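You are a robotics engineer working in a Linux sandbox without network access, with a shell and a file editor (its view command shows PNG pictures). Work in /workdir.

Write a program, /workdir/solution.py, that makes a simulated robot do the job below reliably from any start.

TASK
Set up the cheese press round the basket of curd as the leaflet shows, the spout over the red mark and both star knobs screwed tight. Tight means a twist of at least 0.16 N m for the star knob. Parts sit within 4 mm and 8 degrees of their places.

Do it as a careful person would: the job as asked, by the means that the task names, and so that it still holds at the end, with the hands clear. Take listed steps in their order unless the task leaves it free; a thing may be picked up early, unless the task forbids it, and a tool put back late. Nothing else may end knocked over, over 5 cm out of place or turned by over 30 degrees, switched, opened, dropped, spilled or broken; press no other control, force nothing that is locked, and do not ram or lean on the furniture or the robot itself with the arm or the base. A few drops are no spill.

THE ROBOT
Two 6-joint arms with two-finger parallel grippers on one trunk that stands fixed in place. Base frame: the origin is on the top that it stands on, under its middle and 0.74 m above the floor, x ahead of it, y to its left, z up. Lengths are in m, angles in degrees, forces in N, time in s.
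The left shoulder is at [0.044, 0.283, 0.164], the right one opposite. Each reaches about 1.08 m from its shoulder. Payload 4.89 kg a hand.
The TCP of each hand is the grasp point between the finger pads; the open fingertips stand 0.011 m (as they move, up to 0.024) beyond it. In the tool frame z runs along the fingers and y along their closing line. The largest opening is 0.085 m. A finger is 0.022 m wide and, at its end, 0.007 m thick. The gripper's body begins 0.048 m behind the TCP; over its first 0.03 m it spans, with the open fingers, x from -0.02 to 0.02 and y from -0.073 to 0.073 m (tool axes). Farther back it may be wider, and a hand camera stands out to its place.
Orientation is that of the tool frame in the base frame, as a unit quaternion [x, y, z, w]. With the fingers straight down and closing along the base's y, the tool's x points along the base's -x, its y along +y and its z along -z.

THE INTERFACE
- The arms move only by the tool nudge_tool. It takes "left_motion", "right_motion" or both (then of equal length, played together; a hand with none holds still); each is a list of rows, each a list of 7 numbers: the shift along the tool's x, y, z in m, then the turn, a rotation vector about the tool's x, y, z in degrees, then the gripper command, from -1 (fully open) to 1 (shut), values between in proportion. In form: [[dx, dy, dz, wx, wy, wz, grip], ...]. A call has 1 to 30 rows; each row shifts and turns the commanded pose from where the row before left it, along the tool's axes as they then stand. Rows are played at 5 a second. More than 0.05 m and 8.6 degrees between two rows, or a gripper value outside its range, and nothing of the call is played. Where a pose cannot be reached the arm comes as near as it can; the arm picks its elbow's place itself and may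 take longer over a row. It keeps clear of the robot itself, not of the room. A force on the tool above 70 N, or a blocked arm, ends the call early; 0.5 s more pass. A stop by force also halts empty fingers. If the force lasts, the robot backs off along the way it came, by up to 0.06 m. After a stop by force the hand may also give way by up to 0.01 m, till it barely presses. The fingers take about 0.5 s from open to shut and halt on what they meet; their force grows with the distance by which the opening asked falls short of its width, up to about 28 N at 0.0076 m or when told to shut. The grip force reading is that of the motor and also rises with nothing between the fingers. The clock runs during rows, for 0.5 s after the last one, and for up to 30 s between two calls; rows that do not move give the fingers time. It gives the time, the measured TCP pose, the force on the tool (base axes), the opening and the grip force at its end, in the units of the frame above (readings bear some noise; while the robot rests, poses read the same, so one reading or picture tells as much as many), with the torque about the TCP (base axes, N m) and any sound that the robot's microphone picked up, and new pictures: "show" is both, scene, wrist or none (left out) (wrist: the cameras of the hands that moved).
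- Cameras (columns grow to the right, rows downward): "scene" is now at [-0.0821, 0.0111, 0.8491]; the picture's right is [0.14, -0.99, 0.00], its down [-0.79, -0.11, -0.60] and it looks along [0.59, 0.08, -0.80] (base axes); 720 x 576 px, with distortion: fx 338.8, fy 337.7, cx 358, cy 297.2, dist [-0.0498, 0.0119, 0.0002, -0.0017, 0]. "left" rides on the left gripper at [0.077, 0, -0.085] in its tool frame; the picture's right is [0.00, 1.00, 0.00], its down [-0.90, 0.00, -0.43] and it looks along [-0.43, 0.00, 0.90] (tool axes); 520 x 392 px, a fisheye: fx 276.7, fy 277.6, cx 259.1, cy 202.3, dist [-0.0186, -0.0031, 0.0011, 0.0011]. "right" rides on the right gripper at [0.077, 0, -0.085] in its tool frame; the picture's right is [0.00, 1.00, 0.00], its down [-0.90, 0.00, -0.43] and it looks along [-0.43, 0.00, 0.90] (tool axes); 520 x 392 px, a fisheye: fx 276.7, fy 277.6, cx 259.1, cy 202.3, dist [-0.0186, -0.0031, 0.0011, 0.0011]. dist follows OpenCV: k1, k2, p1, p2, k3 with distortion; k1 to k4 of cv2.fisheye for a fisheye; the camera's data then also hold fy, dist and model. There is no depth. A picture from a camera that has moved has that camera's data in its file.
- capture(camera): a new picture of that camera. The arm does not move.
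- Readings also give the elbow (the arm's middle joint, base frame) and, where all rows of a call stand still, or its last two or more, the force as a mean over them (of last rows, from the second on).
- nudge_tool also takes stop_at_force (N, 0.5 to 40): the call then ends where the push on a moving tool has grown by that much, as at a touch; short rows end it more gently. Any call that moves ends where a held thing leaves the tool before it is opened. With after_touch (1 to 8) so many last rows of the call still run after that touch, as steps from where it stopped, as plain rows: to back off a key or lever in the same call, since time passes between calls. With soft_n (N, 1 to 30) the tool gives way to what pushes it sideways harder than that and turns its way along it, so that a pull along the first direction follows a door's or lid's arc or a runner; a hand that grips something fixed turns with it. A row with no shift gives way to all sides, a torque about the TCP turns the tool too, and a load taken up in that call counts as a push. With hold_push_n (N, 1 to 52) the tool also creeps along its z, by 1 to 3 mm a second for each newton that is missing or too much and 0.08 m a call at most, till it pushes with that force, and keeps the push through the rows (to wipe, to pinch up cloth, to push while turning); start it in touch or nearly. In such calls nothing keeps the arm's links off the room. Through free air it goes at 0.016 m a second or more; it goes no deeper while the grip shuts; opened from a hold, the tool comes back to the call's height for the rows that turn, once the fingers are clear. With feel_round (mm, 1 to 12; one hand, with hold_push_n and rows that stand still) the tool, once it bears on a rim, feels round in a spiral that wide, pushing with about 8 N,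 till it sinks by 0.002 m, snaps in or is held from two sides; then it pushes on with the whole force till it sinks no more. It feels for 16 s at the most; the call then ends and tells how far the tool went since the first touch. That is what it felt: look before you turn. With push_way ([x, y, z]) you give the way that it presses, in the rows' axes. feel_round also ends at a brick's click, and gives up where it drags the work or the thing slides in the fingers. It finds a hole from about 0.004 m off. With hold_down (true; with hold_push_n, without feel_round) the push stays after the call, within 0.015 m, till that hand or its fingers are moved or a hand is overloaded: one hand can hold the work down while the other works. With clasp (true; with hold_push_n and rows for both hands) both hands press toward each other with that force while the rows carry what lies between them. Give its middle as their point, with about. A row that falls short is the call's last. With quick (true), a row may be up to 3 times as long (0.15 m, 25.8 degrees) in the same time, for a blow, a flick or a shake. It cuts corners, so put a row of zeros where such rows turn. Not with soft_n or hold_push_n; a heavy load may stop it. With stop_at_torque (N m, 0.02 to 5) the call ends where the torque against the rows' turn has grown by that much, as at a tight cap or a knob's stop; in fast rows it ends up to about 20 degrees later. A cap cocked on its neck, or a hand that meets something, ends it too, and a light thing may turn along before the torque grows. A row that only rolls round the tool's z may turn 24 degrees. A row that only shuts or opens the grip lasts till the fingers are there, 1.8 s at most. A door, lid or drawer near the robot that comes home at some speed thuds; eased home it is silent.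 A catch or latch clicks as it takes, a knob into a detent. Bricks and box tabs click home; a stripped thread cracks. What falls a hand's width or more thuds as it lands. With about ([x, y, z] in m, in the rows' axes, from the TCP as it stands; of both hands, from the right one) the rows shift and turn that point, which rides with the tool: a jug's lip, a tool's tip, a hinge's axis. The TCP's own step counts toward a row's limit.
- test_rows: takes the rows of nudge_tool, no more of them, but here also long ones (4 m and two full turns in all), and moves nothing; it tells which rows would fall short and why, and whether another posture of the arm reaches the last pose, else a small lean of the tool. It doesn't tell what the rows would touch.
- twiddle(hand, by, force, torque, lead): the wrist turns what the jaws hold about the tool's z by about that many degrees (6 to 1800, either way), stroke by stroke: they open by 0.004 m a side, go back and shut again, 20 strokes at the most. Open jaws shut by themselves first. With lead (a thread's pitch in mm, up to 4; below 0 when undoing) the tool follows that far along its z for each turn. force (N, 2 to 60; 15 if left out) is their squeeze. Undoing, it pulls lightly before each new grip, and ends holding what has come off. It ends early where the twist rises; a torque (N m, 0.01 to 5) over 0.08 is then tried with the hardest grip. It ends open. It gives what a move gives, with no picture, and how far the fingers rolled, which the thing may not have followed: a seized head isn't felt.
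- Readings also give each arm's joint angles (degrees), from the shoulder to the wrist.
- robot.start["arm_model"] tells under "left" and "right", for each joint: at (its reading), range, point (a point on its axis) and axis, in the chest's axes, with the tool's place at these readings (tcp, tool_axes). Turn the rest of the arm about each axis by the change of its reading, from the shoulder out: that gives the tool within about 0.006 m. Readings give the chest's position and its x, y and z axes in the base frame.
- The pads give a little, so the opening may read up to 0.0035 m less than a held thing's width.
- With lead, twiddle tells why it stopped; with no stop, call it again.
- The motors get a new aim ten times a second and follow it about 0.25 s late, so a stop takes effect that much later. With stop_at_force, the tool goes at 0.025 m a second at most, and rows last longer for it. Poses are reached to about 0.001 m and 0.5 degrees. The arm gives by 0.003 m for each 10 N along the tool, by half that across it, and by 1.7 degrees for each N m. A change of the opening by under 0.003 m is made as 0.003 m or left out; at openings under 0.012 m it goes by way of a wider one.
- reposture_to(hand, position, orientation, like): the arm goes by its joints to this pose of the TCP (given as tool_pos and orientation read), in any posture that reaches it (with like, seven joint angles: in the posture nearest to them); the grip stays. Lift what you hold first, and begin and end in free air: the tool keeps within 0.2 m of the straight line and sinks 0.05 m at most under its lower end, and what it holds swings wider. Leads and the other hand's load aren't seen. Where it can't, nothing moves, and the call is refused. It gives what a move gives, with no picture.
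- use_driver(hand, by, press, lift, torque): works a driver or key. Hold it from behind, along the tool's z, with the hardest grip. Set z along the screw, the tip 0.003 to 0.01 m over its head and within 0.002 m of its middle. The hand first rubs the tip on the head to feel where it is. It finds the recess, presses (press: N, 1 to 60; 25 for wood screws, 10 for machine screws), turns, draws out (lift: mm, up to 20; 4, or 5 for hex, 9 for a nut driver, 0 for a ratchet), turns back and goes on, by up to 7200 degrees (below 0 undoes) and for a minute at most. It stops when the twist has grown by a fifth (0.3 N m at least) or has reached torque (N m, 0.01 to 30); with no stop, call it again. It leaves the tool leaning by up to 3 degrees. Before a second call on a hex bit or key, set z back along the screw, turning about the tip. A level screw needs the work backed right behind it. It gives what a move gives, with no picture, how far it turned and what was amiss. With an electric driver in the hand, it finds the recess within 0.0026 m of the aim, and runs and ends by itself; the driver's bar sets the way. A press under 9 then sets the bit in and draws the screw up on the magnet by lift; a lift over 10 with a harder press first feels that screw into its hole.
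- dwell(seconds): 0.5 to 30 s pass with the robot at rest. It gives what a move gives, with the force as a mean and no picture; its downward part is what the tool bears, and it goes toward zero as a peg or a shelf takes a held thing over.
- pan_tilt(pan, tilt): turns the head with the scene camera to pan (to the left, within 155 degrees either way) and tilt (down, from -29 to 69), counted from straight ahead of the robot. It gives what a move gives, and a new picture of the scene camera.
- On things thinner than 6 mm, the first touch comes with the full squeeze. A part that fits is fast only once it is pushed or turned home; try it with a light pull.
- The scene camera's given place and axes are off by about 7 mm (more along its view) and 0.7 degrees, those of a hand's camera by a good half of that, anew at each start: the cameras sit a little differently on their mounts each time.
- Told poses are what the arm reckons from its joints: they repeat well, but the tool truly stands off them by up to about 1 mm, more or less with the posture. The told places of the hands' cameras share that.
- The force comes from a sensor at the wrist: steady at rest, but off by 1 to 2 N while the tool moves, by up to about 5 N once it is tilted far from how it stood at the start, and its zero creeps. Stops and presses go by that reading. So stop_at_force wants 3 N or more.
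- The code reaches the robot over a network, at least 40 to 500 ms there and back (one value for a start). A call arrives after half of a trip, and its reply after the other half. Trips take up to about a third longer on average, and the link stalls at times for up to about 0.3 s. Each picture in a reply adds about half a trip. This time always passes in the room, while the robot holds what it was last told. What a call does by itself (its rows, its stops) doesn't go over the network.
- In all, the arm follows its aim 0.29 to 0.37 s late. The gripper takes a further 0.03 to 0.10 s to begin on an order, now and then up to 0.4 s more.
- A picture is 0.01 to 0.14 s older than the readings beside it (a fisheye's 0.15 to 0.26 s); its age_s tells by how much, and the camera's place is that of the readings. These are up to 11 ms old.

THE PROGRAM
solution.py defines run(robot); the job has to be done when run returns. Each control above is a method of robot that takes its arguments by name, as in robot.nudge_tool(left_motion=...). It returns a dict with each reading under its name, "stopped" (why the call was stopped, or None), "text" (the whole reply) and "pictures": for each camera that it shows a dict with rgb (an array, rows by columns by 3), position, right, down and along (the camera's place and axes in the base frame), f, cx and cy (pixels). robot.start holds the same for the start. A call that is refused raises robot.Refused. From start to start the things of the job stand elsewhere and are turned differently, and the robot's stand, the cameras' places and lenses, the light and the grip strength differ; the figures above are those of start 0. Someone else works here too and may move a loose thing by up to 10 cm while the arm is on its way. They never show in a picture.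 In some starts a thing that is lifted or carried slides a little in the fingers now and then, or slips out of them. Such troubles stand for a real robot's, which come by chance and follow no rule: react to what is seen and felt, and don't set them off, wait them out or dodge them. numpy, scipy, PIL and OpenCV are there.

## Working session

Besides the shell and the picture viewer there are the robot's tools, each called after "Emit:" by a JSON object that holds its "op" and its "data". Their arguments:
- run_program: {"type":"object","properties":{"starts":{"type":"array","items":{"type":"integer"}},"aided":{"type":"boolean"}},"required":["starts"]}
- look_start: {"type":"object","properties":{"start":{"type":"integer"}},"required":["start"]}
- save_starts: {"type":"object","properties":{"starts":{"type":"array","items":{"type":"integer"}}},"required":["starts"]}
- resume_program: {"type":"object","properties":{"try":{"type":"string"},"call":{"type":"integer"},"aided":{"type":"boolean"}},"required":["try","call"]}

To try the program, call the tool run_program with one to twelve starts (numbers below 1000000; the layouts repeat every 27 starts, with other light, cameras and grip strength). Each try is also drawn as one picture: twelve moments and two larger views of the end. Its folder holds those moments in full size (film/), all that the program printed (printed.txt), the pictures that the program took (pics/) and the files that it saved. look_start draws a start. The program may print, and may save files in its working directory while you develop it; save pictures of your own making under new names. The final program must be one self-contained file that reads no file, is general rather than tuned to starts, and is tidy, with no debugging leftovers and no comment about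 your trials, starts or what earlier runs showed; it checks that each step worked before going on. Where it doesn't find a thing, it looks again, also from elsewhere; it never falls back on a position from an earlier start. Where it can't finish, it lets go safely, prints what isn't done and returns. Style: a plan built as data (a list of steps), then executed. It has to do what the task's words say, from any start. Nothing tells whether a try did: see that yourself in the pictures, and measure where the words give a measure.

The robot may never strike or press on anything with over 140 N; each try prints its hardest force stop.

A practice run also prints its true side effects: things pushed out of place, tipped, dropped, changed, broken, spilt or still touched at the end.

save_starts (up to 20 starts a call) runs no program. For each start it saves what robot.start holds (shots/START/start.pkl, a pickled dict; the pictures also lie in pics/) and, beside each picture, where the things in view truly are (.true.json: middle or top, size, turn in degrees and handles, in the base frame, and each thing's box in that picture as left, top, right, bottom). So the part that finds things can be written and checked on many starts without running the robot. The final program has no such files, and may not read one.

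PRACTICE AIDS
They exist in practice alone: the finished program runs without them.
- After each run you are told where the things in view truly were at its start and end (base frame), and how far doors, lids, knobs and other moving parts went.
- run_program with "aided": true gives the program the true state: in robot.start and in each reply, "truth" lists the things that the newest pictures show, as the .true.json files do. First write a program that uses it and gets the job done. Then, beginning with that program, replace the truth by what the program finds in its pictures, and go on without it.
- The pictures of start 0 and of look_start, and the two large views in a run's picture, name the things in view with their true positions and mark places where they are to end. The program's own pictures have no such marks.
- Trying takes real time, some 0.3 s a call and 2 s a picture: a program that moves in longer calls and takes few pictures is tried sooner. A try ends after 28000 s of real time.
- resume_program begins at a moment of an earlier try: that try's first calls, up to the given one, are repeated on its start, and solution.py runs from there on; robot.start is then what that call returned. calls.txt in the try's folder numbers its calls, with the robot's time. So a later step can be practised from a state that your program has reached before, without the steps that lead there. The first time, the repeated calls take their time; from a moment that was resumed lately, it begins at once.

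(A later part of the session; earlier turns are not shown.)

```bash
cd /workdir && ls && wc -l src/* && cat build.sh && cat src/a_head.py src/b_body.py
```

```text
build.sh
dev
keep
m.png
m2.png
pics
runs
shots
solution.py
src
start0
   92 src/a_head.py
  110 src/b_body.py
  259 src/c_shapes.py
  263 src/d_sight.py
  100 src/e_arm.py
  361 src/f_bench.py
  536 src/g_steps.py
 1721 total
#!/bin/bash
cd /workdir
cat src/a_head.py src/b_body.py src/c_shapes.py src/d_sight.py src/e_arm.py src/f_bench.py src/g_steps.py > solution.py
if [ "$1" = d ]; then cat dev/debug.py >> solution.py; fi
if [ -n "$2" ]; then cat $2 >> solution.py; fi
python3 -c "import ast;ast.parse(open('/workdir/solution.py').read())" && wc -l solution.py
"""Sets up the cheese press: pan, basket, disc, block, bar, two collars, two star knobs."""
from collections import Counter
from contextlib import suppress
from dataclasses import dataclass, replace
from functools import lru_cache
from itertools import product, takewhile

import cv2
import numpy as np
from scipy.spatial.distance import cdist
from scipy.spatial.transform import Rotation

UP = np.array([0.0, 0.0, 1.0])


# ---------------------------------------------------------------- poses

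def pose(x=0.0, y=0.0, z=0.0, yaw=0.0):
    """4 x 4 pose of an upright thing."""
    c, s = np.cos(np.radians(yaw)), np.sin(np.radians(yaw))
    return np.array([[c, -s, 0, x], [s, c, 0, y], [0, 0, 1, z], [0, 0, 0, 1.0]])


def twist(shift=(0, 0, 0), turn=(0, 0, 0)):
    """4 x 4 pose from a shift and a rotation vector in degrees."""
    result = np.eye(4)
    result[:3, :3] = cv2.Rodrigues(np.radians(np.asarray(turn, float)))[0]
    result[:3, 3] = shift
    return result


DOWN = twist(turn=(0, 180, 0))
inverse = np.linalg.inv


def apply(frame, points):
    return np.asarray(points) @ frame[:3, :3].T + frame[:3, 3]


def shifted(frame, shift):
    result = frame.copy()
    result[:3, 3] += shift
    return result


def raised(frame, height):
    return shifted(frame, height * UP)


def at_height(frame, z):
    return raised(frame, z - frame[2, 3])


def yaw_of(frame):
    return np.degrees(np.arctan2(frame[1, 0], frame[0, 0]))


def tilt_of(frame):
    return np.degrees(np.arccos(np.clip(frame[2, 2], -1, 1)))


def upright(frame):
    return pose(*frame[:3, 3], yaw_of(frame))


def turn_between(a, b):
    return Rotation.from_matrix(a[:3, :3].T @ b[:3, :3]).as_rotvec(degrees=True)


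def apart(a, b):
    """Level distance between two poses."""
    return float(np.hypot(*(a[:2, 3] - b[:2, 3])))


def wrap(angle, period=360.0):
    return (angle + period / 2) % period - period / 2


def line(start, end, step):
    """Poses from start to end in a straight line, one for each row of a move."""
    shift, turn = end[:3, 3] - start[:3, 3], turn_between(start, end)
    count = max(1, int(np.ceil(max(np.linalg.norm(shift) / step, np.linalg.norm(turn) / 8))))
    return [shifted(start @ twist(turn=turn * share), shift * share) for share in np.arange(1, count + 1) / count]


def in_rows(start, poses):
    """A finely spaced way, thinned out as far as the length of a row allows."""
    kept = [start]
    for tool, following in zip(poses, poses[1:] + [None]):
        if following is None or len(line(kept[-1], following, 0.04)) > 1:
            kept += line(kept[-1], tool, 0.04)
    return kept[1:]

# ---------------------------------------------------------------- the robot's body

SIDE = {"left": 1.0, "right": -1.0}
UPPER_ARM, FOREARM, WRIST, WRIST_OFFSET, HAND = 0.425, 0.392, 0.1, 0.134, 0.242
JOINT_LIMITS = np.array([(-168, 168), (-93, 110), (12, 157), (-64, 270), (-168, 168), (-170, 170)])
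WIDE_OPEN, FINGERTIP = 0.085, 0.024
SHOULDER_BALLS = 26     # so many of an arm's balls are its shoulder and upper arm


def arm_base(hand):
    return np.array([0.06, 0.42 * SIDE[hand], 0.164])


def arm_axes(hand, heading):
    """Level directions ahead of an arm and toward its inner side."""
    c, s = np.cos(heading), np.sin(heading)
    return np.array([c, s, 0.0]), SIDE[hand] * np.array([s, -c, 0.0])


def joints_for(hand, tool):
    """The six elbow-up joint angles for a tool pose, or None where it is out of reach."""
    side, along = SIDE[hand], tool[:3, 2]
    wrist = tool[:3, 3] - HAND * along - arm_base(hand)
    radius = np.hypot(wrist[0], wrist[1])
    if radius < WRIST_OFFSET + 0.04:
        return None
    heading = np.arctan2(wrist[1], wrist[0]) + side * np.arcsin(WRIST_OFFSET / radius)
    ahead, inward = arm_axes(hand, heading)
    link = side * np.cross(inward, along)
    link /= np.linalg.norm(link)
    out, up = (wrist - WRIST * link) @ ahead, wrist[2] - WRIST * link[2]
    bend = (out ** 2 + up ** 2 - UPPER_ARM ** 2 - FOREARM ** 2) / (2 * UPPER_ARM * FOREARM)
    elbow = np.arccos(np.clip(bend, -1, 1))
    lean = np.arctan2(out, up) - np.arctan2(FOREARM * np.sin(elbow), UPPER_ARM + FOREARM * np.cos(elbow))
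    joints = np.degrees([-side * heading, lean, elbow,
                         lean + elbow - np.arctan2(link @ ahead, link[2]) + np.pi / 2,
                         np.arccos(inward @ along),
                         -side * np.arctan2(link @ tool[:3, 1], -link @ tool[:3, 0])])
    return joints if np.all((joints > JOINT_LIMITS[:, 0]) & (joints < JOINT_LIMITS[:, 1])) else None


def rod_of_balls(start, end, radius, count):
    """Rows of x, y, z, radius."""
    share = np.arange(count)[:, None] / max(count - 1, 1)
    return np.column_stack([np.multiply(start, 1 - share) + np.multiply(end, share), np.full(count, radius)])


def moved_balls(frame, balls):
    return np.column_stack([apply(frame, balls[:, :3]), balls[:, 3]])


def linkage(hand, joints):
    """The way inward, the places of an arm's joints from its shoulder to its wrist, and the tool's pose."""
    side, (swing, lean, bend, droop, tip, roll) = SIDE[hand], np.radians(joints)
    ahead, inward = arm_axes(hand, -side * swing)
    upper, fore, link = (np.sin(angle) * ahead + np.cos(angle) * UP
                         for angle in (lean, lean + bend, lean + bend - droop + np.pi / 2))
    along = np.cos(tip) * inward + np.sin(tip) * side * np.cross(link, inward)
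    across = side * np.sin(roll) * np.cross(along, link) - np.cos(roll) * link
    places = arm_base(hand) + np.cumsum([0.138 * inward, UPPER_ARM * upper, -0.131 * inward, FOREARM * fore,
                                         (WRIST_OFFSET - 0.007) * inward, WRIST * link], axis=0)
    tool = twist(places[-1] + HAND * along)
    tool[:3, :3] = np.column_stack([across, np.cross(along, across), along])
    return inward, places, tool


def arm_balls(hand, joints):
    """Balls that fill an arm from its shoulder to its wrist."""
    inward, (shoulder, elbow, crook, cuff, knuckle, wrist), tool = linkage(hand, joints)
    return np.vstack([rod_of_balls(arm_base(hand), shoulder + 0.02 * inward, 0.062, 6),
                      rod_of_balls(shoulder, elbow, 0.056, 20),
                      rod_of_balls(elbow + 0.01 * inward, crook, 0.06, 5),
                      rod_of_balls(crook, cuff, 0.043, 12),
                      rod_of_balls(cuff - 0.02 * inward, knuckle, 0.046, 5),
                      rod_of_balls(knuckle - 0.2 * (wrist - knuckle), wrist, 0.046, 4),
                      rod_of_balls(wrist - 0.03 * tool[:3, 2], wrist + 0.1 * tool[:3, 2], 0.046, 5)])


@lru_cache(maxsize=None)
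def hand_balls(gap, camera=True):
    """Balls that fill a gripper and its camera, in the tool frame."""
    balls = [rod_of_balls((0, 0, -0.14), (0, 0, -0.09), 0.043, 3),
             rod_of_balls((-0.035, 0, -0.1), (0.077, 0, -0.09), 0.023, 5 * camera)]
    for side in (-1, 1):
        pad, knee = side * (gap / 2 + 0.005), side * (0.036 + gap / 5)
        for edge in (-0.006, 0.006):
            balls.append(rod_of_balls((edge, pad, 0.018), (edge, pad, -0.012), 0.006, 5))
        balls.append(rod_of_balls((0, pad + side * 0.008, -0.02), (0, knee, -0.05), 0.014, 4))
        balls.append(rod_of_balls((0, knee, -0.05), (0, side * 0.04, -0.085), 0.02, 3))
    return np.vstack(balls)


def whole_arm(hand, joints):
    return np.vstack([arm_balls(hand, joints), moved_balls(linkage(hand, joints)[2], hand_balls(WIDE_OPEN))])


HEAD_POST = np.vstack([rod_of_balls((-0.03, 0, 0), (-0.07, 0, 0.85), 0.05, 20),
                       rod_of_balls((-0.03, 0, 0.1), (0.04, 0, 0.1), 0.045, 3)])


def room_between(balls, others):
    """The narrowest gap between two sets of balls."""
    return float((cdist(balls[:, :3], others[:, :3]) - balls[:, 3:] - others[:, 3]).min())


def sweep(hand, start, end):
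    """Tool poses from one set of joint angles to another, all joints turning evenly."""
    count = int(np.abs(end - start).max() / 3.5) + 1
    return [linkage(hand, start + (end - start) * share)[2] for share in np.arange(1, count + 1) / count]
```

```bash
cd /workdir && cat src/c_shapes.py src/d_sight.py
```

```text
# ---------------------------------------------------------------- the things of the job

# A contrast weighs the step in brightness, warmth and greenness from outside an edge to inside it.
PALE_WOOD, PINE, DARK_WOOD, CARD = (2.0, -2.0, 3.0), (2.5, -2.5, 12.0), (-2.0, 0, -10.0), (0.3, -1.0, 0)
GREY, WHITE, BLACK, RED, HOLE = (0, -3.0, 0), (1.5, -1.8, 0), (-1.0, -1.5, 0), (0, 0, -4.0), (-2.0, 0, 0)
RIB, CURD, PEG_TOP = (2.0, 0, 0), (-1.5, 2.0, 0), (3.0, 0, 0)
ALWAYS, FAR_SIDE, NEAR_SIDE, FROM_ABOVE, FROM_BELOW = 0, 1, -1, 2, -2     # when an edge shows

TABLE_TOP, BOARD_TOP, BATTEN_TOP = 0.0, 0.016, 0.024
PRESS_TOP, ROD_TOP, ROD_REACH = 0.031, 0.191, 0.095
LEAFLET_RIDGE = np.array([0.0, 0.0565, 0.266])


def edge_points(points, along, out, contrast, side=ALWAYS):
    """Rows of place, direction along the edge, direction out of the thing, contrast and side."""
    columns = [np.broadcast_to(c, (len(points), 3)) for c in (points, along, out, contrast)]
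    return np.column_stack(columns + [np.full(len(points), side)])


def ring(radius, z, contrast, count, side=ALWAYS, x=0.0, lobes=0.0):
    angle = (np.arange(count) + 0.5) * 2 * np.pi / count
    reach = radius - lobes * np.cos(6 * angle)
    points = np.column_stack([x + reach * np.cos(angle), reach * np.sin(angle), np.full(count, z)])
    along = np.roll(points, -1, axis=0) - np.roll(points, 1, axis=0)
    along /= np.linalg.norm(along, axis=1, keepdims=True)
    return edge_points(points, along, np.cross(along, UP), contrast, side)


def straight(start, end, out, contrast, count, side=ALWAYS):
    along = np.subtract(end, start)
    return edge_points(np.linspace(start, end, count), along / np.linalg.norm(along), out, contrast, side)


def rectangle(half_x, half_y, z, corner, contrast, step, side=ALWAYS, y=0.0):
    a, b = half_x - corner, half_y - corner
    return np.vstack([line for s in (-1, 1) for line in (
        straight((-a, y + s * half_y, z), (a, y + s * half_y, z), (0, s, 0), contrast, int(2 * a / step) + 2, side),
        straight((s * half_x, y - b, z), (s * half_x, y + b, z), (s, 0, 0), contrast, int(2 * b / step) + 2, side))])


def ring_of_balls(reach, heights, radius, count):
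    return np.vstack([np.column_stack([ring(reach, z, GREY, count)[:, :3], np.full(count, radius)]) for z in heights])


def sheet_of_balls(half_x, low, high, radius):
    """Balls over a flat sheet that runs along x and from the (y, z) of low to that of high."""
    rows = np.linspace(low, high, int(np.hypot(*np.subtract(high, low)) / (1.4 * radius)) + 2)
    count = int(2 * half_x / (1.4 * radius)) + 2
    return np.vstack([rod_of_balls((-half_x, *row), (half_x, *row), radius, count) for row in rows])


@dataclass(eq=False)
class Shape:
    """A thing in its own frame, whose origin is the middle of its foot."""
    name: str
    rims: list                  # edges that are fixed on the thing
    flanks: list                # upright cylinders: x, radius, foot, top, contrast
    balls: np.ndarray
    turns: tuple = (0,)         # the yaws at which it looks different
    rests: tuple = (BOARD_TOP, TABLE_TOP)
    grain: float = 0.002        # the step in which it is searched for
    spout: float = np.inf       # the x beyond which its edges are a spout's
    any_ground: bool = False    # whether its edges may have any contrast
    sure: float = 0.65          # the quality from which a sighting of it is believed
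    tilts: tuple = (0,)         # the tilts about its x at which it may lie
    solid: bool = False         # whether its cylinders hide each other's outlines

    def edges(self, eye):
        """The edges that show from an eye at that place in the thing's frame."""
        rows = list(self.rims)
        for x, radius, foot, top, contrast in self.flanks:
            distance, toward = np.hypot(eye[0] - x, eye[1]), np.arctan2(eye[1], eye[0] - x)
            if distance < radius + 0.012:
                continue
            for angle in toward + np.array([-1, 1]) * np.arccos(radius / distance):
                out = np.array([np.cos(angle), np.sin(angle), 0])
                rows.append(straight(radius * out + (x, 0, foot), radius * out + (x, 0, top), out, contrast,
                                     int((top - foot) / 0.005) + 2))
        rows = np.vstack(rows)
        rays, side = rows[:, :3] - eye, rows[:, 12] * np.sign(eye[2] - rows[:, 2])
        shown = np.where(np.abs(side) > 1, side, side * np.sum(rays * rows[:, 6:9], axis=1)) >= 0
        for _, radius, foot, top, _ in self.flanks * self.solid:
            for z in np.linspace(foot, top, 4):
                through = eye + rays * (z - eye[2]) / (rays[:, 2:] + 1e-9)
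                shown &= (np.hypot(through[:, 0], through[:, 1]) > 0.9 * radius) | (np.abs(side) > 1)
        return rows[shown]

    def points(self, frame):
        return apply(frame, np.vstack(self.rims)[:, :3])

    def foot(self, frame):
        return self.points(frame)[:, 2].min()

    def lying(self, tilt):
        """Its frame when it lies tilted on level ground, with its middle over the origin."""
        points = self.points(twist(turn=(tilt, 0, 0)))
        return twist((0, -(points[:, 1].min() + points[:, 1].max()) / 2, -points[:, 2].min()), (tilt, 0, 0))


RODS = (-ROD_REACH, ROD_REACH)
PRESS = Shape(
    "press", [rectangle(0.12, 0.078, z, 0.014, PALE_WOOD, 0.008, side) for z, side in ((PRESS_TOP, FAR_SIDE), (0.002, NEAR_SIDE))]
    + [rectangle(0.02, 0.006, PRESS_TOP, 0.002, RED, 0.005, y=-0.072)],
    [(x, 0.005, 0.045, 0.186, GREY) for x in RODS],
    np.vstack([sheet_of_balls(0.108, (-0.066, 0.013), (0.066, 0.013), 0.017)]
              + [rod_of_balls((x, 0, 0.035), (x, 0, ROD_TOP - 0.005), 0.0055, 20) for x in RODS]),
    turns=range(0, 360, 6), rests=(TABLE_TOP,), grain=0.004)
LEAFLET = Shape(
    "leaflet", [rectangle(0.21, 0.0965, 0.002, 0.01, CARD, 0.02),
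                straight(LEAFLET_RIDGE - (0.2, 0, 0), LEAFLET_RIDGE + (0.2, 0, 0), (0, 0.5, 0.87), CARD, 20)]
    + [straight((s * 0.21, -0.082, 0.027), (s * 0.21, 0.051, 0.257), (s, 0, 0), CARD, 12) for s in (-1, 1)], [],
    np.vstack([sheet_of_balls(0.204, (-0.093, 0.006), (0.053, 0.26), 0.008),
               sheet_of_balls(0.198, (-0.06, -0.008), (0.084, -0.008), 0.016)]
              + [rod_of_balls((x, 0.06, 0.01), (x, 0.025, 0.2), 0.012, 12) for x in (-0.13, 0.13)]),
    turns=range(0, 360, 3), rests=(TABLE_TOP,), grain=0.006)
PAN = Shape(
    "whey pan", [ring(0.0616, 0.022, GREY, 56)[2:-2], ring(0.0493, 0.008, RIB, 28)]
    + [straight((0.067, s * 0.0103, 0.016), (0.089, s * 0.0103, 0.016), (0, s, 0), GREY, 12) for s in (-1, 1)], [],
    np.vstack([ring_of_balls(0.054, [0.014], 0.009, 28), ring_of_balls(0.036, [0.0], 0.011, 14),
               ring_of_balls(0.015, [-0.004], 0.016, 5), rod_of_balls((0.07, 0, 0.014), (0.084, 0, 0.014), 0.011, 2)]),
    turns=range(0, 360, 10), grain=0.003, spout=0.065)
BASKET = Shape(
    "curd basket", [ring(0.045, 0.09, WHITE, 48, FAR_SIDE), ring(0.045, 0.0, WHITE, 32, NEAR_SIDE),
                    ring(0.041, 0.05, CURD, 32, FAR_SIDE)],
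    [(0, 0.045, 0.008, 0.085, WHITE)],
    np.vstack([ring_of_balls(0.036, (0.009, 0.024, 0.039, 0.054, 0.068, 0.081), 0.01, 18),
               rod_of_balls((0, 0, 0.025), (0, 0, 0.025), 0.03, 1)]), grain=0.003)
DISC = Shape(
    "pressing disc", [ring(0.04, 0.012, PINE, 48, FAR_SIDE), ring(0.0395, 0.001, PINE, 48, NEAR_SIDE)], [],
    np.vstack([ring_of_balls(0.033, [0.005], 0.007, 20), ring_of_balls(0.019, [0.004], 0.008, 10),
               rod_of_balls((0, 0, 0.012), (0, 0, 0.037), 0.01, 4)]))
PEG = Shape("disc's peg", [ring(0.0095, 0.046, PEG_TOP, 32, FAR_SIDE)], [(0, 0.01, 0.03, 0.044, PEG_TOP)], DISC.balls)
BLOCK = Shape(
    "pressing block", [ring(0.02, 0.05, DARK_WOOD, 32, FAR_SIDE), ring(0.0195, 0.0, DARK_WOOD, 24, NEAR_SIDE),
                       ring(0.0106, 0.05, HOLE, 24)],
    [(0, 0.02, 0.005, 0.045, DARK_WOOD)], ring_of_balls(0.011, (0.009, 0.02, 0.031, 0.042), 0.0095, 8))
BORE = Shape("block's bore", BLOCK.rims[2:], [], BLOCK.balls)
BAR = Shape(
    "cross bar", [rectangle(0.118, 0.02, z, 0.007, PINE, 0.008, side) for z, side in ((0.02, FAR_SIDE), (0.001, NEAR_SIDE))]
    + [ring(0.0056, 0.02, HOLE, 16, x=x) for x in RODS], [],
    sheet_of_balls(0.108, (-0.01, 0.01), (0.01, 0.01), 0.011),
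    turns=range(0, 180, 3), rests=(BATTEN_TOP, BOARD_TOP, TABLE_TOP))
COLLAR = Shape(
    "thrust collar", [ring(0.013, 0.018, WHITE, 32), ring(0.0054, 0.018, HOLE, 16)], [],
    ring_of_balls(0.005, [0.009], 0.009, 6), grain=0.0015)
KNOB = Shape(
    "star knob", [ring(0.019, 0.024, contrast, 48, side, lobes=0.0017) for contrast, side in ((BLACK, FAR_SIDE), (GREY, NEAR_SIDE))], [],
    ring_of_balls(0.009, [0.013], 0.012, 6), turns=range(0, 60, 15), grain=0.0015)


def close_up(shape, *rims):
    """A shape as it shows from close by, where shade and the fingers change its contrasts."""
    return replace(shape, rims=list(rims) or shape.rims, any_ground=True)


CLOSE_UP = {
    PAN: PAN, BASKET: close_up(BASKET), BAR: close_up(BAR),
    DISC: close_up(DISC, ring(0.04, 0.012, PINE, 48, FAR_SIDE), ring(0.0394, 0.012, PINE, 36, NEAR_SIDE),
                   ring(0.0394, 0.001, PINE, 36, NEAR_SIDE), ring(0.009, 0.046, PEG_TOP, 24)),
    BLOCK: close_up(BLOCK, ring(0.0202, 0.05, DARK_WOOD, 32, FAR_SIDE), ring(0.0192, 0.0, DARK_WOOD, 24, NEAR_SIDE),
                    ring(0.0106, 0.05, HOLE, 24)),
    COLLAR: close_up(COLLAR, ring(0.0129, 0.018, WHITE, 32, FAR_SIDE), ring(0.0125, 0.0, WHITE, 32, NEAR_SIDE),
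                     ring(0.0055, 0.018, HOLE, 16)),
    KNOB: close_up(KNOB, ring(0.0189, 0.024, BLACK, 48, lobes=0.0017), ring(0.0189, 0.0135, BLACK, 48, NEAR_SIDE, lobes=0.0017))}


def fallen(shape, contrast, tilts, drums, bores=(), sure=0.72):
    """A shape of drums (radius, foot, top, lobes) and bores (radius, z), as it shows from any side."""
    rims = [ring(radius, z, contrast, 24 + int(500 * radius), side, lobes=lobes)
            for radius, foot, top, lobes in drums for z, side in ((top, FAR_SIDE), (foot, NEAR_SIDE))]
    holes = [ring(radius, z, HOLE, 12, FROM_ABOVE if z else FROM_BELOW) for radius, z in bores]
    return replace(shape, rims=rims + holes, flanks=[(0, *drum[:3], contrast) for drum in drums],
                   turns=range(0, 360, 15), tilts=tilts, solid=True, sure=sure)


FALLEN = {
    PAN: PAN, BAR: replace(BAR, rims=BAR.rims[:2], tilts=(0, 90), sure=0.75),
    BASKET: fallen(BASKET, WHITE, (0, 90), [(0.045, 0, 0.09, 0)], [(0.042, 0.09)]),
    DISC: fallen(DISC, PINE, (0, 153), [(0.0398, 0, 0.012, 0), (0.01, 0.012, 0.046, 0)]),
    BLOCK: fallen(BLOCK, DARK_WOOD, (0, 60, 90), [(0.02, 0, 0.05, 0)], [(0.0106, 0), (0.0106, 0.05)], 0.6),
    COLLAR: fallen(COLLAR, GREY, (0, 55, 90), [(0.0129, 0, 0.018, 0)], [(0.0055, 0), (0.0055, 0.018)]),
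    KNOB: fallen(KNOB, BLACK, (0, 66, 90, 180), [(0.019, 0.0135, 0.023, 0.0017), (0.0108, 0, 0.0135, 0)], [(0.0048, 0)], 0.56)}


@dataclass(eq=False)
class Part:
    """How a shape is taken and where on the press it belongs."""
    shape: Shape
    seated: Shape               # what shows of it once it is in place
    grasps: list                # tool poses in its frame
    width: float                # the opening that reads while it is held
    opening: float              # the opening with which the fingers come and go
    entry: float                # the height of its foot where it starts to go in
    seat: float                 # the height of its foot once it is in
    slack: float                # how far off it may be and still go in
    spins: tuple = range(0, 360, 30)    # the yaws, from the press's, at which it may sit
    leans: tuple = (0, 7, -7, 14, -14)  # how the hand may lean to take it
    roll: float = 0.0           # the best roll of the wrist for setting it down
    overtravel: float = 0.008   # how far below its seat it is aimed
    leeway: float = 0.009       # how far from its seat's height it may seem to stop, and still be in
    wide: bool = False          # whether it may tip in the fingers
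    stands: tuple = (0,)        # the tilts at which it may be let go after a fall, the best first

    @property
    def round(self):
        return len(self.spins) > 2


def rim_grasps(radius, z, angles, pitches=(0,)):
    """Grasps of a round wall, with the ends of the pads at z and the hand pitched along the wall."""
    return [pose(yaw=angle) @ pose(radius, 0, z, flip) @ DOWN @ twist(turn=(0, pitch, 0)) @ twist((0, 0, -1.5e-4 * abs(pitch) - 0.019))
            for angle, flip, pitch in product(angles, (90, -90), pitches)]


def middle_grasps(z, step):
    return [pose(0, 0, z, yaw) @ DOWN for yaw in range(0, 360, step)]


PARTS = {part.shape: part for part in (
    Part(PAN, PAN, rim_grasps(0.0603, 0.017, (35, 50, 145, 160, 180, 200, 215, 310, 325), (0, 10, -10)), 0.0044, 0.022,
         entry=PRESS_TOP, seat=0.027, slack=0.002, spins=(-90,), leans=(0,), leeway=0.002, wide=True),
    Part(BASKET, BASKET, rim_grasps(0.0435, 0.069, range(0, 360, 30), (0, 10, -10)), 0.0052, 0.028,
         entry=0.049, seat=0.031, slack=0.002, leans=(0,), wide=True),
    Part(DISC, PEG, middle_grasps(0.049, 30), 0.02, 0.036, entry=0.121, seat=0.081, slack=0.0018, stands=(0, 65)),
    Part(BLOCK, BORE, middle_grasps(0.054, 30), 0.0396, 0.055, entry=0.127, seat=0.093, slack=0.001, stands=(0, 180, 90)),
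    Part(BAR, BAR, middle_grasps(0.025, 180), 0.04, 0.06, entry=ROD_TOP, seat=0.143, slack=0.001,
         spins=(0, 180), wide=True, stands=(0, 180, 50, 130)),
    Part(COLLAR, COLLAR, middle_grasps(0.0265, 30), 0.026, 0.044, entry=ROD_TOP, seat=0.163, slack=0.0008,
         overtravel=-0.0005, stands=(0, 180, 90)),
    Part(KNOB, KNOB, middle_grasps(0.03, 60), 0.0344, 0.055, entry=ROD_TOP, seat=ROD_TOP, slack=0.0015,
         spins=range(0, 360, 15), roll=150, leeway=0.006, stands=(0, 90)))}


def holds(contact, reach, width, opening, pitch=180):
    """Grasps that close along a contact's y and reach that far past it, each with its width and opening."""
    return [(contact @ pose(yaw=flip) @ twist(turn=(0, angle, 0)) @ twist((0, 0, reach - FINGERTIP)), width, opening)
            for flip, angle in product((0, 180), range(-pitch, min(pitch + 1, 180), 15))]


def across(z, x=0.0):
    return pose(x, 0, z, 90) @ DOWN


def endwise(z, y=0.0):
    return twist((0, y, z), (90, 0, 0))


# The further ways to hold a part that has fallen.
HOLDS = {
    PAN: [(grasp, PARTS[PAN].width, PARTS[PAN].opening) for grasp in PARTS[PAN].grasps],
    BASKET: holds(across(0.087, 0.0435), 0.018, 0.007, 0.024, 60),
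    DISC: holds(across(0.049), 0.024, 0.02, 0.036, 30) + holds(across(0.006), 0.02, 0.08, WIDE_OPEN),
    BLOCK: holds(across(0.025), 0.011, 0.04, 0.058) + holds(endwise(0.025), 0.011, 0.05, 0.066),
    BAR: holds(pose(z=0.014) @ DOWN, 0.008, 0.04, 0.06, 30) + holds(endwise(0.01, 0.014), 0.008, 0.02, 0.034, 30),
    COLLAR: (holds(across(0.012), 0.006, 0.026, 0.04) + holds(across(0.006), 0.006, 0.026, 0.04)
             + holds(endwise(0.009), 0.006, 0.018, 0.03)),
< truncated lines 259-262 >
...-------------------------------------------- seeing

TONES = np.array([[1 / 3, 1 / 3, 1 / 3], [1, 0, -1], [-0.5, 1, -0.5]])    # of the logarithm of red, green, blue
ANY_CONTRAST = np.array([1.5, 1.5, 5.0])
EDGE_ERROR = 0.0006     # how far a true edge may lie from a shape's
NO_BALLS = np.empty((0, 4))

# How far a fit may take a thing from where it was thought to be: m along, degrees about its axes.
STANDING = np.array([0.02, 0.02, 0.0002, 0.01, 0.01, 20])
ANY_HEIGHT = np.array([0.02, 0.02, 0.01, 0.01, 0.01, 20])
UNCALIBRATED = np.array([0.02, 0.02, 0.008, 0.7, 0.7, 20])
ANYHOW = np.array([0.02, 0.02, 0.02, 15, 15, 15])
FIXED = np.array([0.0003, 0.0003, 0.0002, 0.01, 0.01, 0.1])
GRIPPED = np.array([0.001, 0.001, 0.00001, 0.01, 0.01, 1])
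SLIDING = np.array([0.00001, 0.001, 0.004, 0.01, 0.01, 1])
TIPPING = np.array([0.006, 0.001, 0.006, 1, 6, 2])
MOUNT_PLAY = np.array([0.004, 0.004, 0.004, 0.5, 0.5, 0.5])


class Camera:
    """A lens, and how it sits on its mount compared with its told place."""

    def __init__(self, picture):
        self.focal = np.array([picture["f"], picture.get("fy", picture["f"])])
        self.centre = np.array([picture["cx"], picture["cy"]])
        self.dist = np.asarray(picture.get("dist", np.zeros(5)), float)
        self.fisheye = picture.get("model") == "fisheye"
        self.mount = np.eye(4)

    def pixels(self, points):
        x, y, z = points.T
        k = self.dist
        off_axis = np.hypot(x, y) + 1e-9
        angle = np.arctan2(off_axis, z)
        if self.fisheye:
            flat = points[:, :2] * (angle * np.polyval([*k[::-1], 1], angle ** 2) / off_axis)[:, None]
        else:
            a, b = x / np.maximum(z, 1e-3), y / np.maximum(z, 1e-3)
            r2 = a * a + b * b
            scale = np.polyval([k[4], k[1], k[0], 1], r2) + 2 * (k[3] * a + k[2] * b)
            flat = np.column_stack([a * scale + k[3] * r2, b * scale + k[2] * r2])
        return np.where(angle[:, None] < 1.07, flat * self.focal + self.centre, -100.0)


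class View:
    """A picture, with the balls that stood in its way."""

    def __init__(self, camera, picture, screens=NO_BALLS):
        self.camera, self.screens = camera, screens
        self.rgb = picture["rgb"].astype(np.float32)
        self.told = np.eye(4)
        self.told[:3, :3] = Rotation.from_matrix(np.column_stack([picture[k] for k in ("right", "down", "along")])).as_matrix()
        self.told[:3, 3] = picture["position"]

    @property
    def frame(self):
        return self.told @ self.camera.mount

    def pixels(self, points):
        return self.camera.pixels(apply(inverse(self.frame), points))

    def shows(self, points, screens=NO_BALLS):
        """Which points lie inside the picture and behind no ball."""
        pixels = self.pixels(points)
        inside = np.all((pixels > 3) & (pixels < np.array(self.rgb.shape[1::-1]) - 4), axis=1)
        balls, eye = np.vstack([self.screens, screens]), self.frame[:3, 3]
        centres, rays = balls[:, :3] - eye, points - eye
        length = np.linalg.norm(rays, axis=1, keepdims=True)
        depth = rays @ centres.T / length
        pierced = np.sum(centres ** 2, axis=1) - depth ** 2 < balls[:, 3] ** 2
        return inside & ~np.any(pierced & (depth > 0.015) & (depth < length - balls[:, 3]), axis=1)

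    def sample(self, pixels):
        return cv2.remap(self.rgb, pixels.astype(np.float32), None, cv2.INTER_LINEAR, borderMode=cv2.BORDER_REPLICATE)


@dataclass
class Sighting:
    frame: np.ndarray
    quality: float      # the share of the edges in view that were found where the shape has them
    shown: float        # the share of the shape's edges that was in view
    whole: bool = True  # whether its spout, if it has one, was found too
    support: int = 0    # how many points of its edges were found


def way_across(here, ahead, outside):
    """Unit steps in a picture across edges, out of the thing."""
    across = (ahead - here)[:, ::-1] * (1, -1) / (np.linalg.norm(ahead - here, axis=1, keepdims=True) + 1e-9)
    return across * np.sign(np.sum(across * (outside - here), axis=1, keepdims=True))


def match_edges(view, shape, frame, width, screens):
    """Seeks each edge across its course: the points, the pixels found, the way across, their strength."""
    every = shape.edges(apply(inverse(frame), view.frame[:3, 3]))
    edges = every[view.shows(apply(frame, every[:, :3]), screens)]
    if not len(edges):
        return np.empty((0, 3)), np.empty((0, 2)), np.empty((0, 2)), np.empty(0), len(every)
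    here, ahead, outside = (view.pixels(apply(frame, edges[:, :3] + step))
                            for step in (0, 2e-4 * edges[:, 3:6], 2e-4 * edges[:, 6:9]))
    across = way_across(here, ahead, outside)
    along = across[:, ::-1] * (1, -1)
    steps = np.arange(-np.ceil(2 * width) - 3, np.ceil(2 * width) + 4) / 2
    line = here[:, None] + steps[:, None] * across[:, None]
    colours = np.mean([view.sample(line + k * along[:, None]) for k in (-1, 0, 1)], axis=0)
    change = (colours[:, :-4] - colours[:, 4:]) / (colours.mean(axis=1, keepdims=True) + 10) @ TONES.T
    drop = np.linalg.norm(change * ANY_CONTRAST, axis=2) - 0.08 if shape.any_ground else np.einsum("nst,nt->ns", change, edges[:, 9:12])
    steps = steps[2:-2]
    best = np.argmax((drop * np.exp(-0.5 * (steps / width) ** 2))[:, 1:-1], axis=1) + 1
    before, peak, after = (drop[np.arange(len(best)), best + k] for k in (-1, 0, 1))
    offset = steps[best] + 0.5 * np.clip((before - after) / np.minimum(2 * (before + after - 2 * peak), -1e-6), -1, 1)
    return edges[:, :3], here + offset[:, None] * across, across, peak, len(every)


def fit(shape, guess, views, error, play=STANDING, screens=NO_BALLS, pivot=None, calibrate=False):
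    """Lays a shape's edges on those in the views, from a guess that is off by up to about error.

    The play counts in the pivot's axes, else in the thing's. With calibrate, the camera's mount is fitted too."""
    camera = views[0].camera
    mount, pivot = camera.mount, guess if pivot is None else pivot
    play = np.concatenate([play, MOUNT_PLAY]) if calibrate else play
    change = np.zeros(len(play))

    def placed(values):
        if calibrate:
            camera.mount = mount @ twist(values[6:9], values[9:])
        return pivot @ twist(values[:3], values[3:6]) @ inverse(pivot) @ guess

    def misses(values):
        frame = placed(values)
        return np.concatenate([np.sum((view.pixels(apply(frame, points)) - found) * across, axis=1)
                               for view, (points, found, across, _, _) in zip(views, matches)])

    scales = np.array([view.camera.focal[0] / np.linalg.norm(view.frame[:3, 3] - guess[:3, 3]) for view in views])
    allowed = np.maximum(1, EDGE_ERROR * scales)
    for share in (1, 1, 0.5, 0.5, 0.25, 0.1, 0, 0):
        frame = placed(change)
        widths = np.clip(share * error * scales, 2 * allowed, 30)
        matches = [match_edges(view, shape, frame, width, screens) for view, width in zip(views, widths)]
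        strength = np.concatenate([match[3] for match in matches])
        if len(strength) < 8:
            return Sighting(placed(0 * change), 0.0, 0.0)
        miss = misses(change)
        slopes = np.column_stack([(misses(change + 1e-3 * unit) - miss) * 1e3 for unit in np.diag(play)])
        step = np.zeros(len(play))
        for scale in np.array([1, 0.6, 0.4, 0.25, 0.25, 0.25]) * max(widths):
            weight = np.clip(strength - 0.1, 0, 0.5) * 2 / (1 + ((miss + slopes @ step) / scale) ** 2) / scale ** 2
            step = -np.linalg.solve(slopes.T @ (weight[:, None] * slopes) + np.eye(len(play)),
                                    slopes.T @ (weight * miss) + change / play)
        change = change + step * play
    agreeing = (np.abs(misses(change)) < np.repeat(allowed, [len(match[0]) for match in matches])) & (strength > 0.2)
    on_spout = np.concatenate([match[0][:, 0] for match in matches]) > shape.spout
    return Sighting(placed(change), float(agreeing.mean()), len(strength) / sum(match[4] for match in matches),
                    shape.spout == np.inf or np.sum(agreeing & on_spout) >= 11 * len(views), int(agreeing.sum()))


def likely_places(view, shape, middle, radius, rest, count):
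    """Slides a shape's outline over the picture, as if it stood at the height rest, and gives the best poses."""
    eye, grain = view.frame[:3, 3], shape.grain
    posts = [ring(r, z, contrast, 8, x=x) for x, r, foot, top, contrast in shape.flanks
             for z in np.arange(foot + 0.02, top, 0.035)]
    edges = np.vstack(shape.rims + posts)
    rim = int(np.hypot(edges[:, 0], edges[:, 1]).max() / grain) + 3
    span = 2 * int(radius / grain) + 1
    axis = (np.arange(span + 2 * rim) - span // 2 - rim) * grain
    xs, ys = np.meshgrid(middle[0] + axis, middle[1] + axis, indexing="ij")

    @lru_cache(maxsize=None)
    def level(z):
        points = np.dstack([xs, ys, np.full(xs.shape, rest + z)])
        sparse = points[::4, ::4]
        shown = view.shows(sparse.reshape(-1, 3)).reshape(sparse.shape[:2]).repeat(4, 0).repeat(4, 1)
        colours = view.sample(view.pixels(points.reshape(-1, 3)).reshape(*xs.shape, 2))
        return np.log(cv2.GaussianBlur(colours, (0, 0), 0.8) + 10), shown[:len(axis), :len(axis)]

    @lru_cache(maxsize=None)
    def response(z, contrast, side, direction):
        colours, shown = level(z)
        out_x, out_y = np.cos(direction * np.pi / 8), np.sin(direction * np.pi / 8)
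        slope_x, slope_y = np.gradient(colours @ (np.array(contrast) @ TONES))
        facing = ((xs - eye[0]) * out_x + (ys - eye[1]) * out_y) * side >= 0
        return (np.clip(-4 * (slope_x * out_x + slope_y * out_y), -0.6, 0.6) * shown * facing).astype(np.float32)

    scores = np.zeros((len(shape.turns), span, span), np.float32)
    for score, yaw in zip(scores, shape.turns):
        cells = np.round(apply(pose(yaw=yaw), edges[:, :3])[:, :2] / grain).astype(int) + rim
        directions = np.round((np.degrees(np.arctan2(edges[:, 7], edges[:, 6])) + yaw) / 22.5).astype(int) % 16
        for edge, (i, j), direction in zip(edges, cells, directions):
            score += response(edge[2], tuple(edge[9:12]), edge[12], direction)[i:i + span, j:j + span]
    places, near = [], max(rim // 2, 6)
    for _ in range(count):
        k, i, j = np.unravel_index(scores.argmax(), scores.shape)
        places.append(pose(xs[i + rim, 0], ys[0, j + rim], rest, shape.turns[k]))
        alike = np.abs(wrap(np.array(shape.turns) - shape.turns[k])) < 90
        scores[alike, max(i - near, 0):i + near, max(j - near, 0):j + near] = -1
    return places


def find(view, shape, middle, radius, play=STANDING, count=4):
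    """Sightings of a shape within radius of a point, the best first and each place only once."""
    sightings = [fit(shape, guess, [view], 2.5 * shape.grain, play)
                 for rest in shape.rests for guess in likely_places(view, shape, middle, radius, rest, count)]
    distinct = []
    for sighting in sorted(sightings, key=lambda s: -s.quality * min(s.shown, 0.7) - s.whole + 2 * abs(s.frame[2, 3] - shape.rests[0])):
        if all(apart(sighting.frame, other.frame) > 0.024 for other in distinct):
            distinct.append(sighting)
    return distinct


def likely_falls(view, shape, middle, screens, tile=0.14):
    """Slides a shape's outline, for each way that it may lie, over nine tiles round a point; gives poses, the best first."""
    eye, grain, level = view.frame[:3, 3], max(shape.grain, 0.002), BOARD_TOP + 0.02
    half, rim = int(tile / 2 / grain), int(2.5 * np.abs(shape.points(np.eye(4))).max() / grain)
    axis = np.arange(-3 * half - rim, 3 * half + rim + 1) * grain
    grid = np.dstack([*np.meshgrid(middle[0] + axis, middle[1] + axis, indexing="ij"), np.full((len(axis),) * 2, level)])
    beyond = eye + 1.15 * (grid[::3, ::3] - eye)
    shown = view.shows(beyond.reshape(-1, 3), screens).reshape(beyond.shape[:2]).repeat(3, 0).repeat(3, 1)[:len(axis), :len(axis)]
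    colours = np.log(cv2.GaussianBlur(view.sample(view.pixels(grid.reshape(-1, 3)).reshape(*shown.shape, 2)), (0, 0), 0.9) + 10)

    @lru_cache(maxsize=None)
    def response(contrast, direction):
        slope_x, slope_y = np.gradient(colours @ (np.array(contrast) @ TONES))
        drop = -4 * (slope_x * np.cos(direction * np.pi / 8) + slope_y * np.sin(direction * np.pi / 8))
        return (np.clip(drop, -0.6, 0.6) * shown).astype(np.float32)

    def best_near(frame):
        edges = shape.edges(apply(inverse(frame), eye))
        rays = (apply(frame, edges[:, :3] + step) - eye for step in (0, 2e-4 * edges[:, 3:6], 2e-4 * edges[:, 6:9]))
        here, ahead, outside = (eye[:2] + ray[:, :2] * (level - eye[2]) / ray[:, 2:] for ray in rays)
        directions = np.round(np.arctan2(*way_across(here, ahead, outside).T[::-1]) * 8 / np.pi).astype(int) % 16
        corners = np.clip(np.round((here - grid[0, 0, :2]) / grain).astype(int) - half, 0, len(axis) - 2 * half)
        score = sum(response(tuple(contrast), direction)[i:i + 2 * half, j:j + 2 * half]
                    for contrast, direction, (i, j) in zip(edges[:, 9:12], directions, corners)) / len(edges)
        cell = np.array(np.unravel_index(score.argmax(), score.shape)) - half
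        return score.max(), shifted(frame, (*cell * grain * (eye[2] - shape.points(frame)[:, 2].mean()) / (eye[2] - level), 0))

    places = [max((best_near(pose(middle[0] + x, middle[1] + y, BOARD_TOP, yaw) @ shape.lying(tilt)) for yaw in shape.turns),
                  key=lambda place: place[0])
              for x, y, tilt in product((-tile, 0, tile), (-tile, 0, tile), shape.tilts)]
    return [frame for _, frame in sorted(places, key=lambda place: -place[0])]


def middle_of(shape, frame):
    return twist(shape.points(frame).mean(axis=0))


def fit_fallen(shape, guess, views, error, screens):
    """Fits a thing at the tilt of the guess, or at any tilt if that is clearly better."""
    level, free = (fit(shape, guess, views, error, play, screens, middle_of(shape, guess)) for play in (ANY_HEIGHT, ANYHOW))
    return replace(free, quality=free.quality - 0.08) if free.quality - 0.08 > level.quality else level


def find_fallen(views, shape, middle, screens):
    """Sightings of a shape however it may lie, from two views, the best first."""
    sightings = []
    for view in views:
        for guess in likely_falls(view, shape, middle, screens)[:2 + 2 * len(shape.tilts)]:
            ray = middle_of(shape, guess)[:3, 3] - view.frame[:3, 3]
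            sightings += [fit_fallen(shape, shifted(guess, ray * (rest - BOARD_TOP) / ray[2]), views, 3 * shape.grain, screens)
                          for rest in (TABLE_TOP, BOARD_TOP, PRESS_TOP)]
    grounded = [seen for seen in sightings if seen.whole and seen.shown > 0.55 and -0.005 < shape.foot(seen.frame) < 0.05]
    return sorted(grounded, key=lambda seen: -seen.quality - 0.3 * seen.support / max(other.support + 1 for other in grounded))
```

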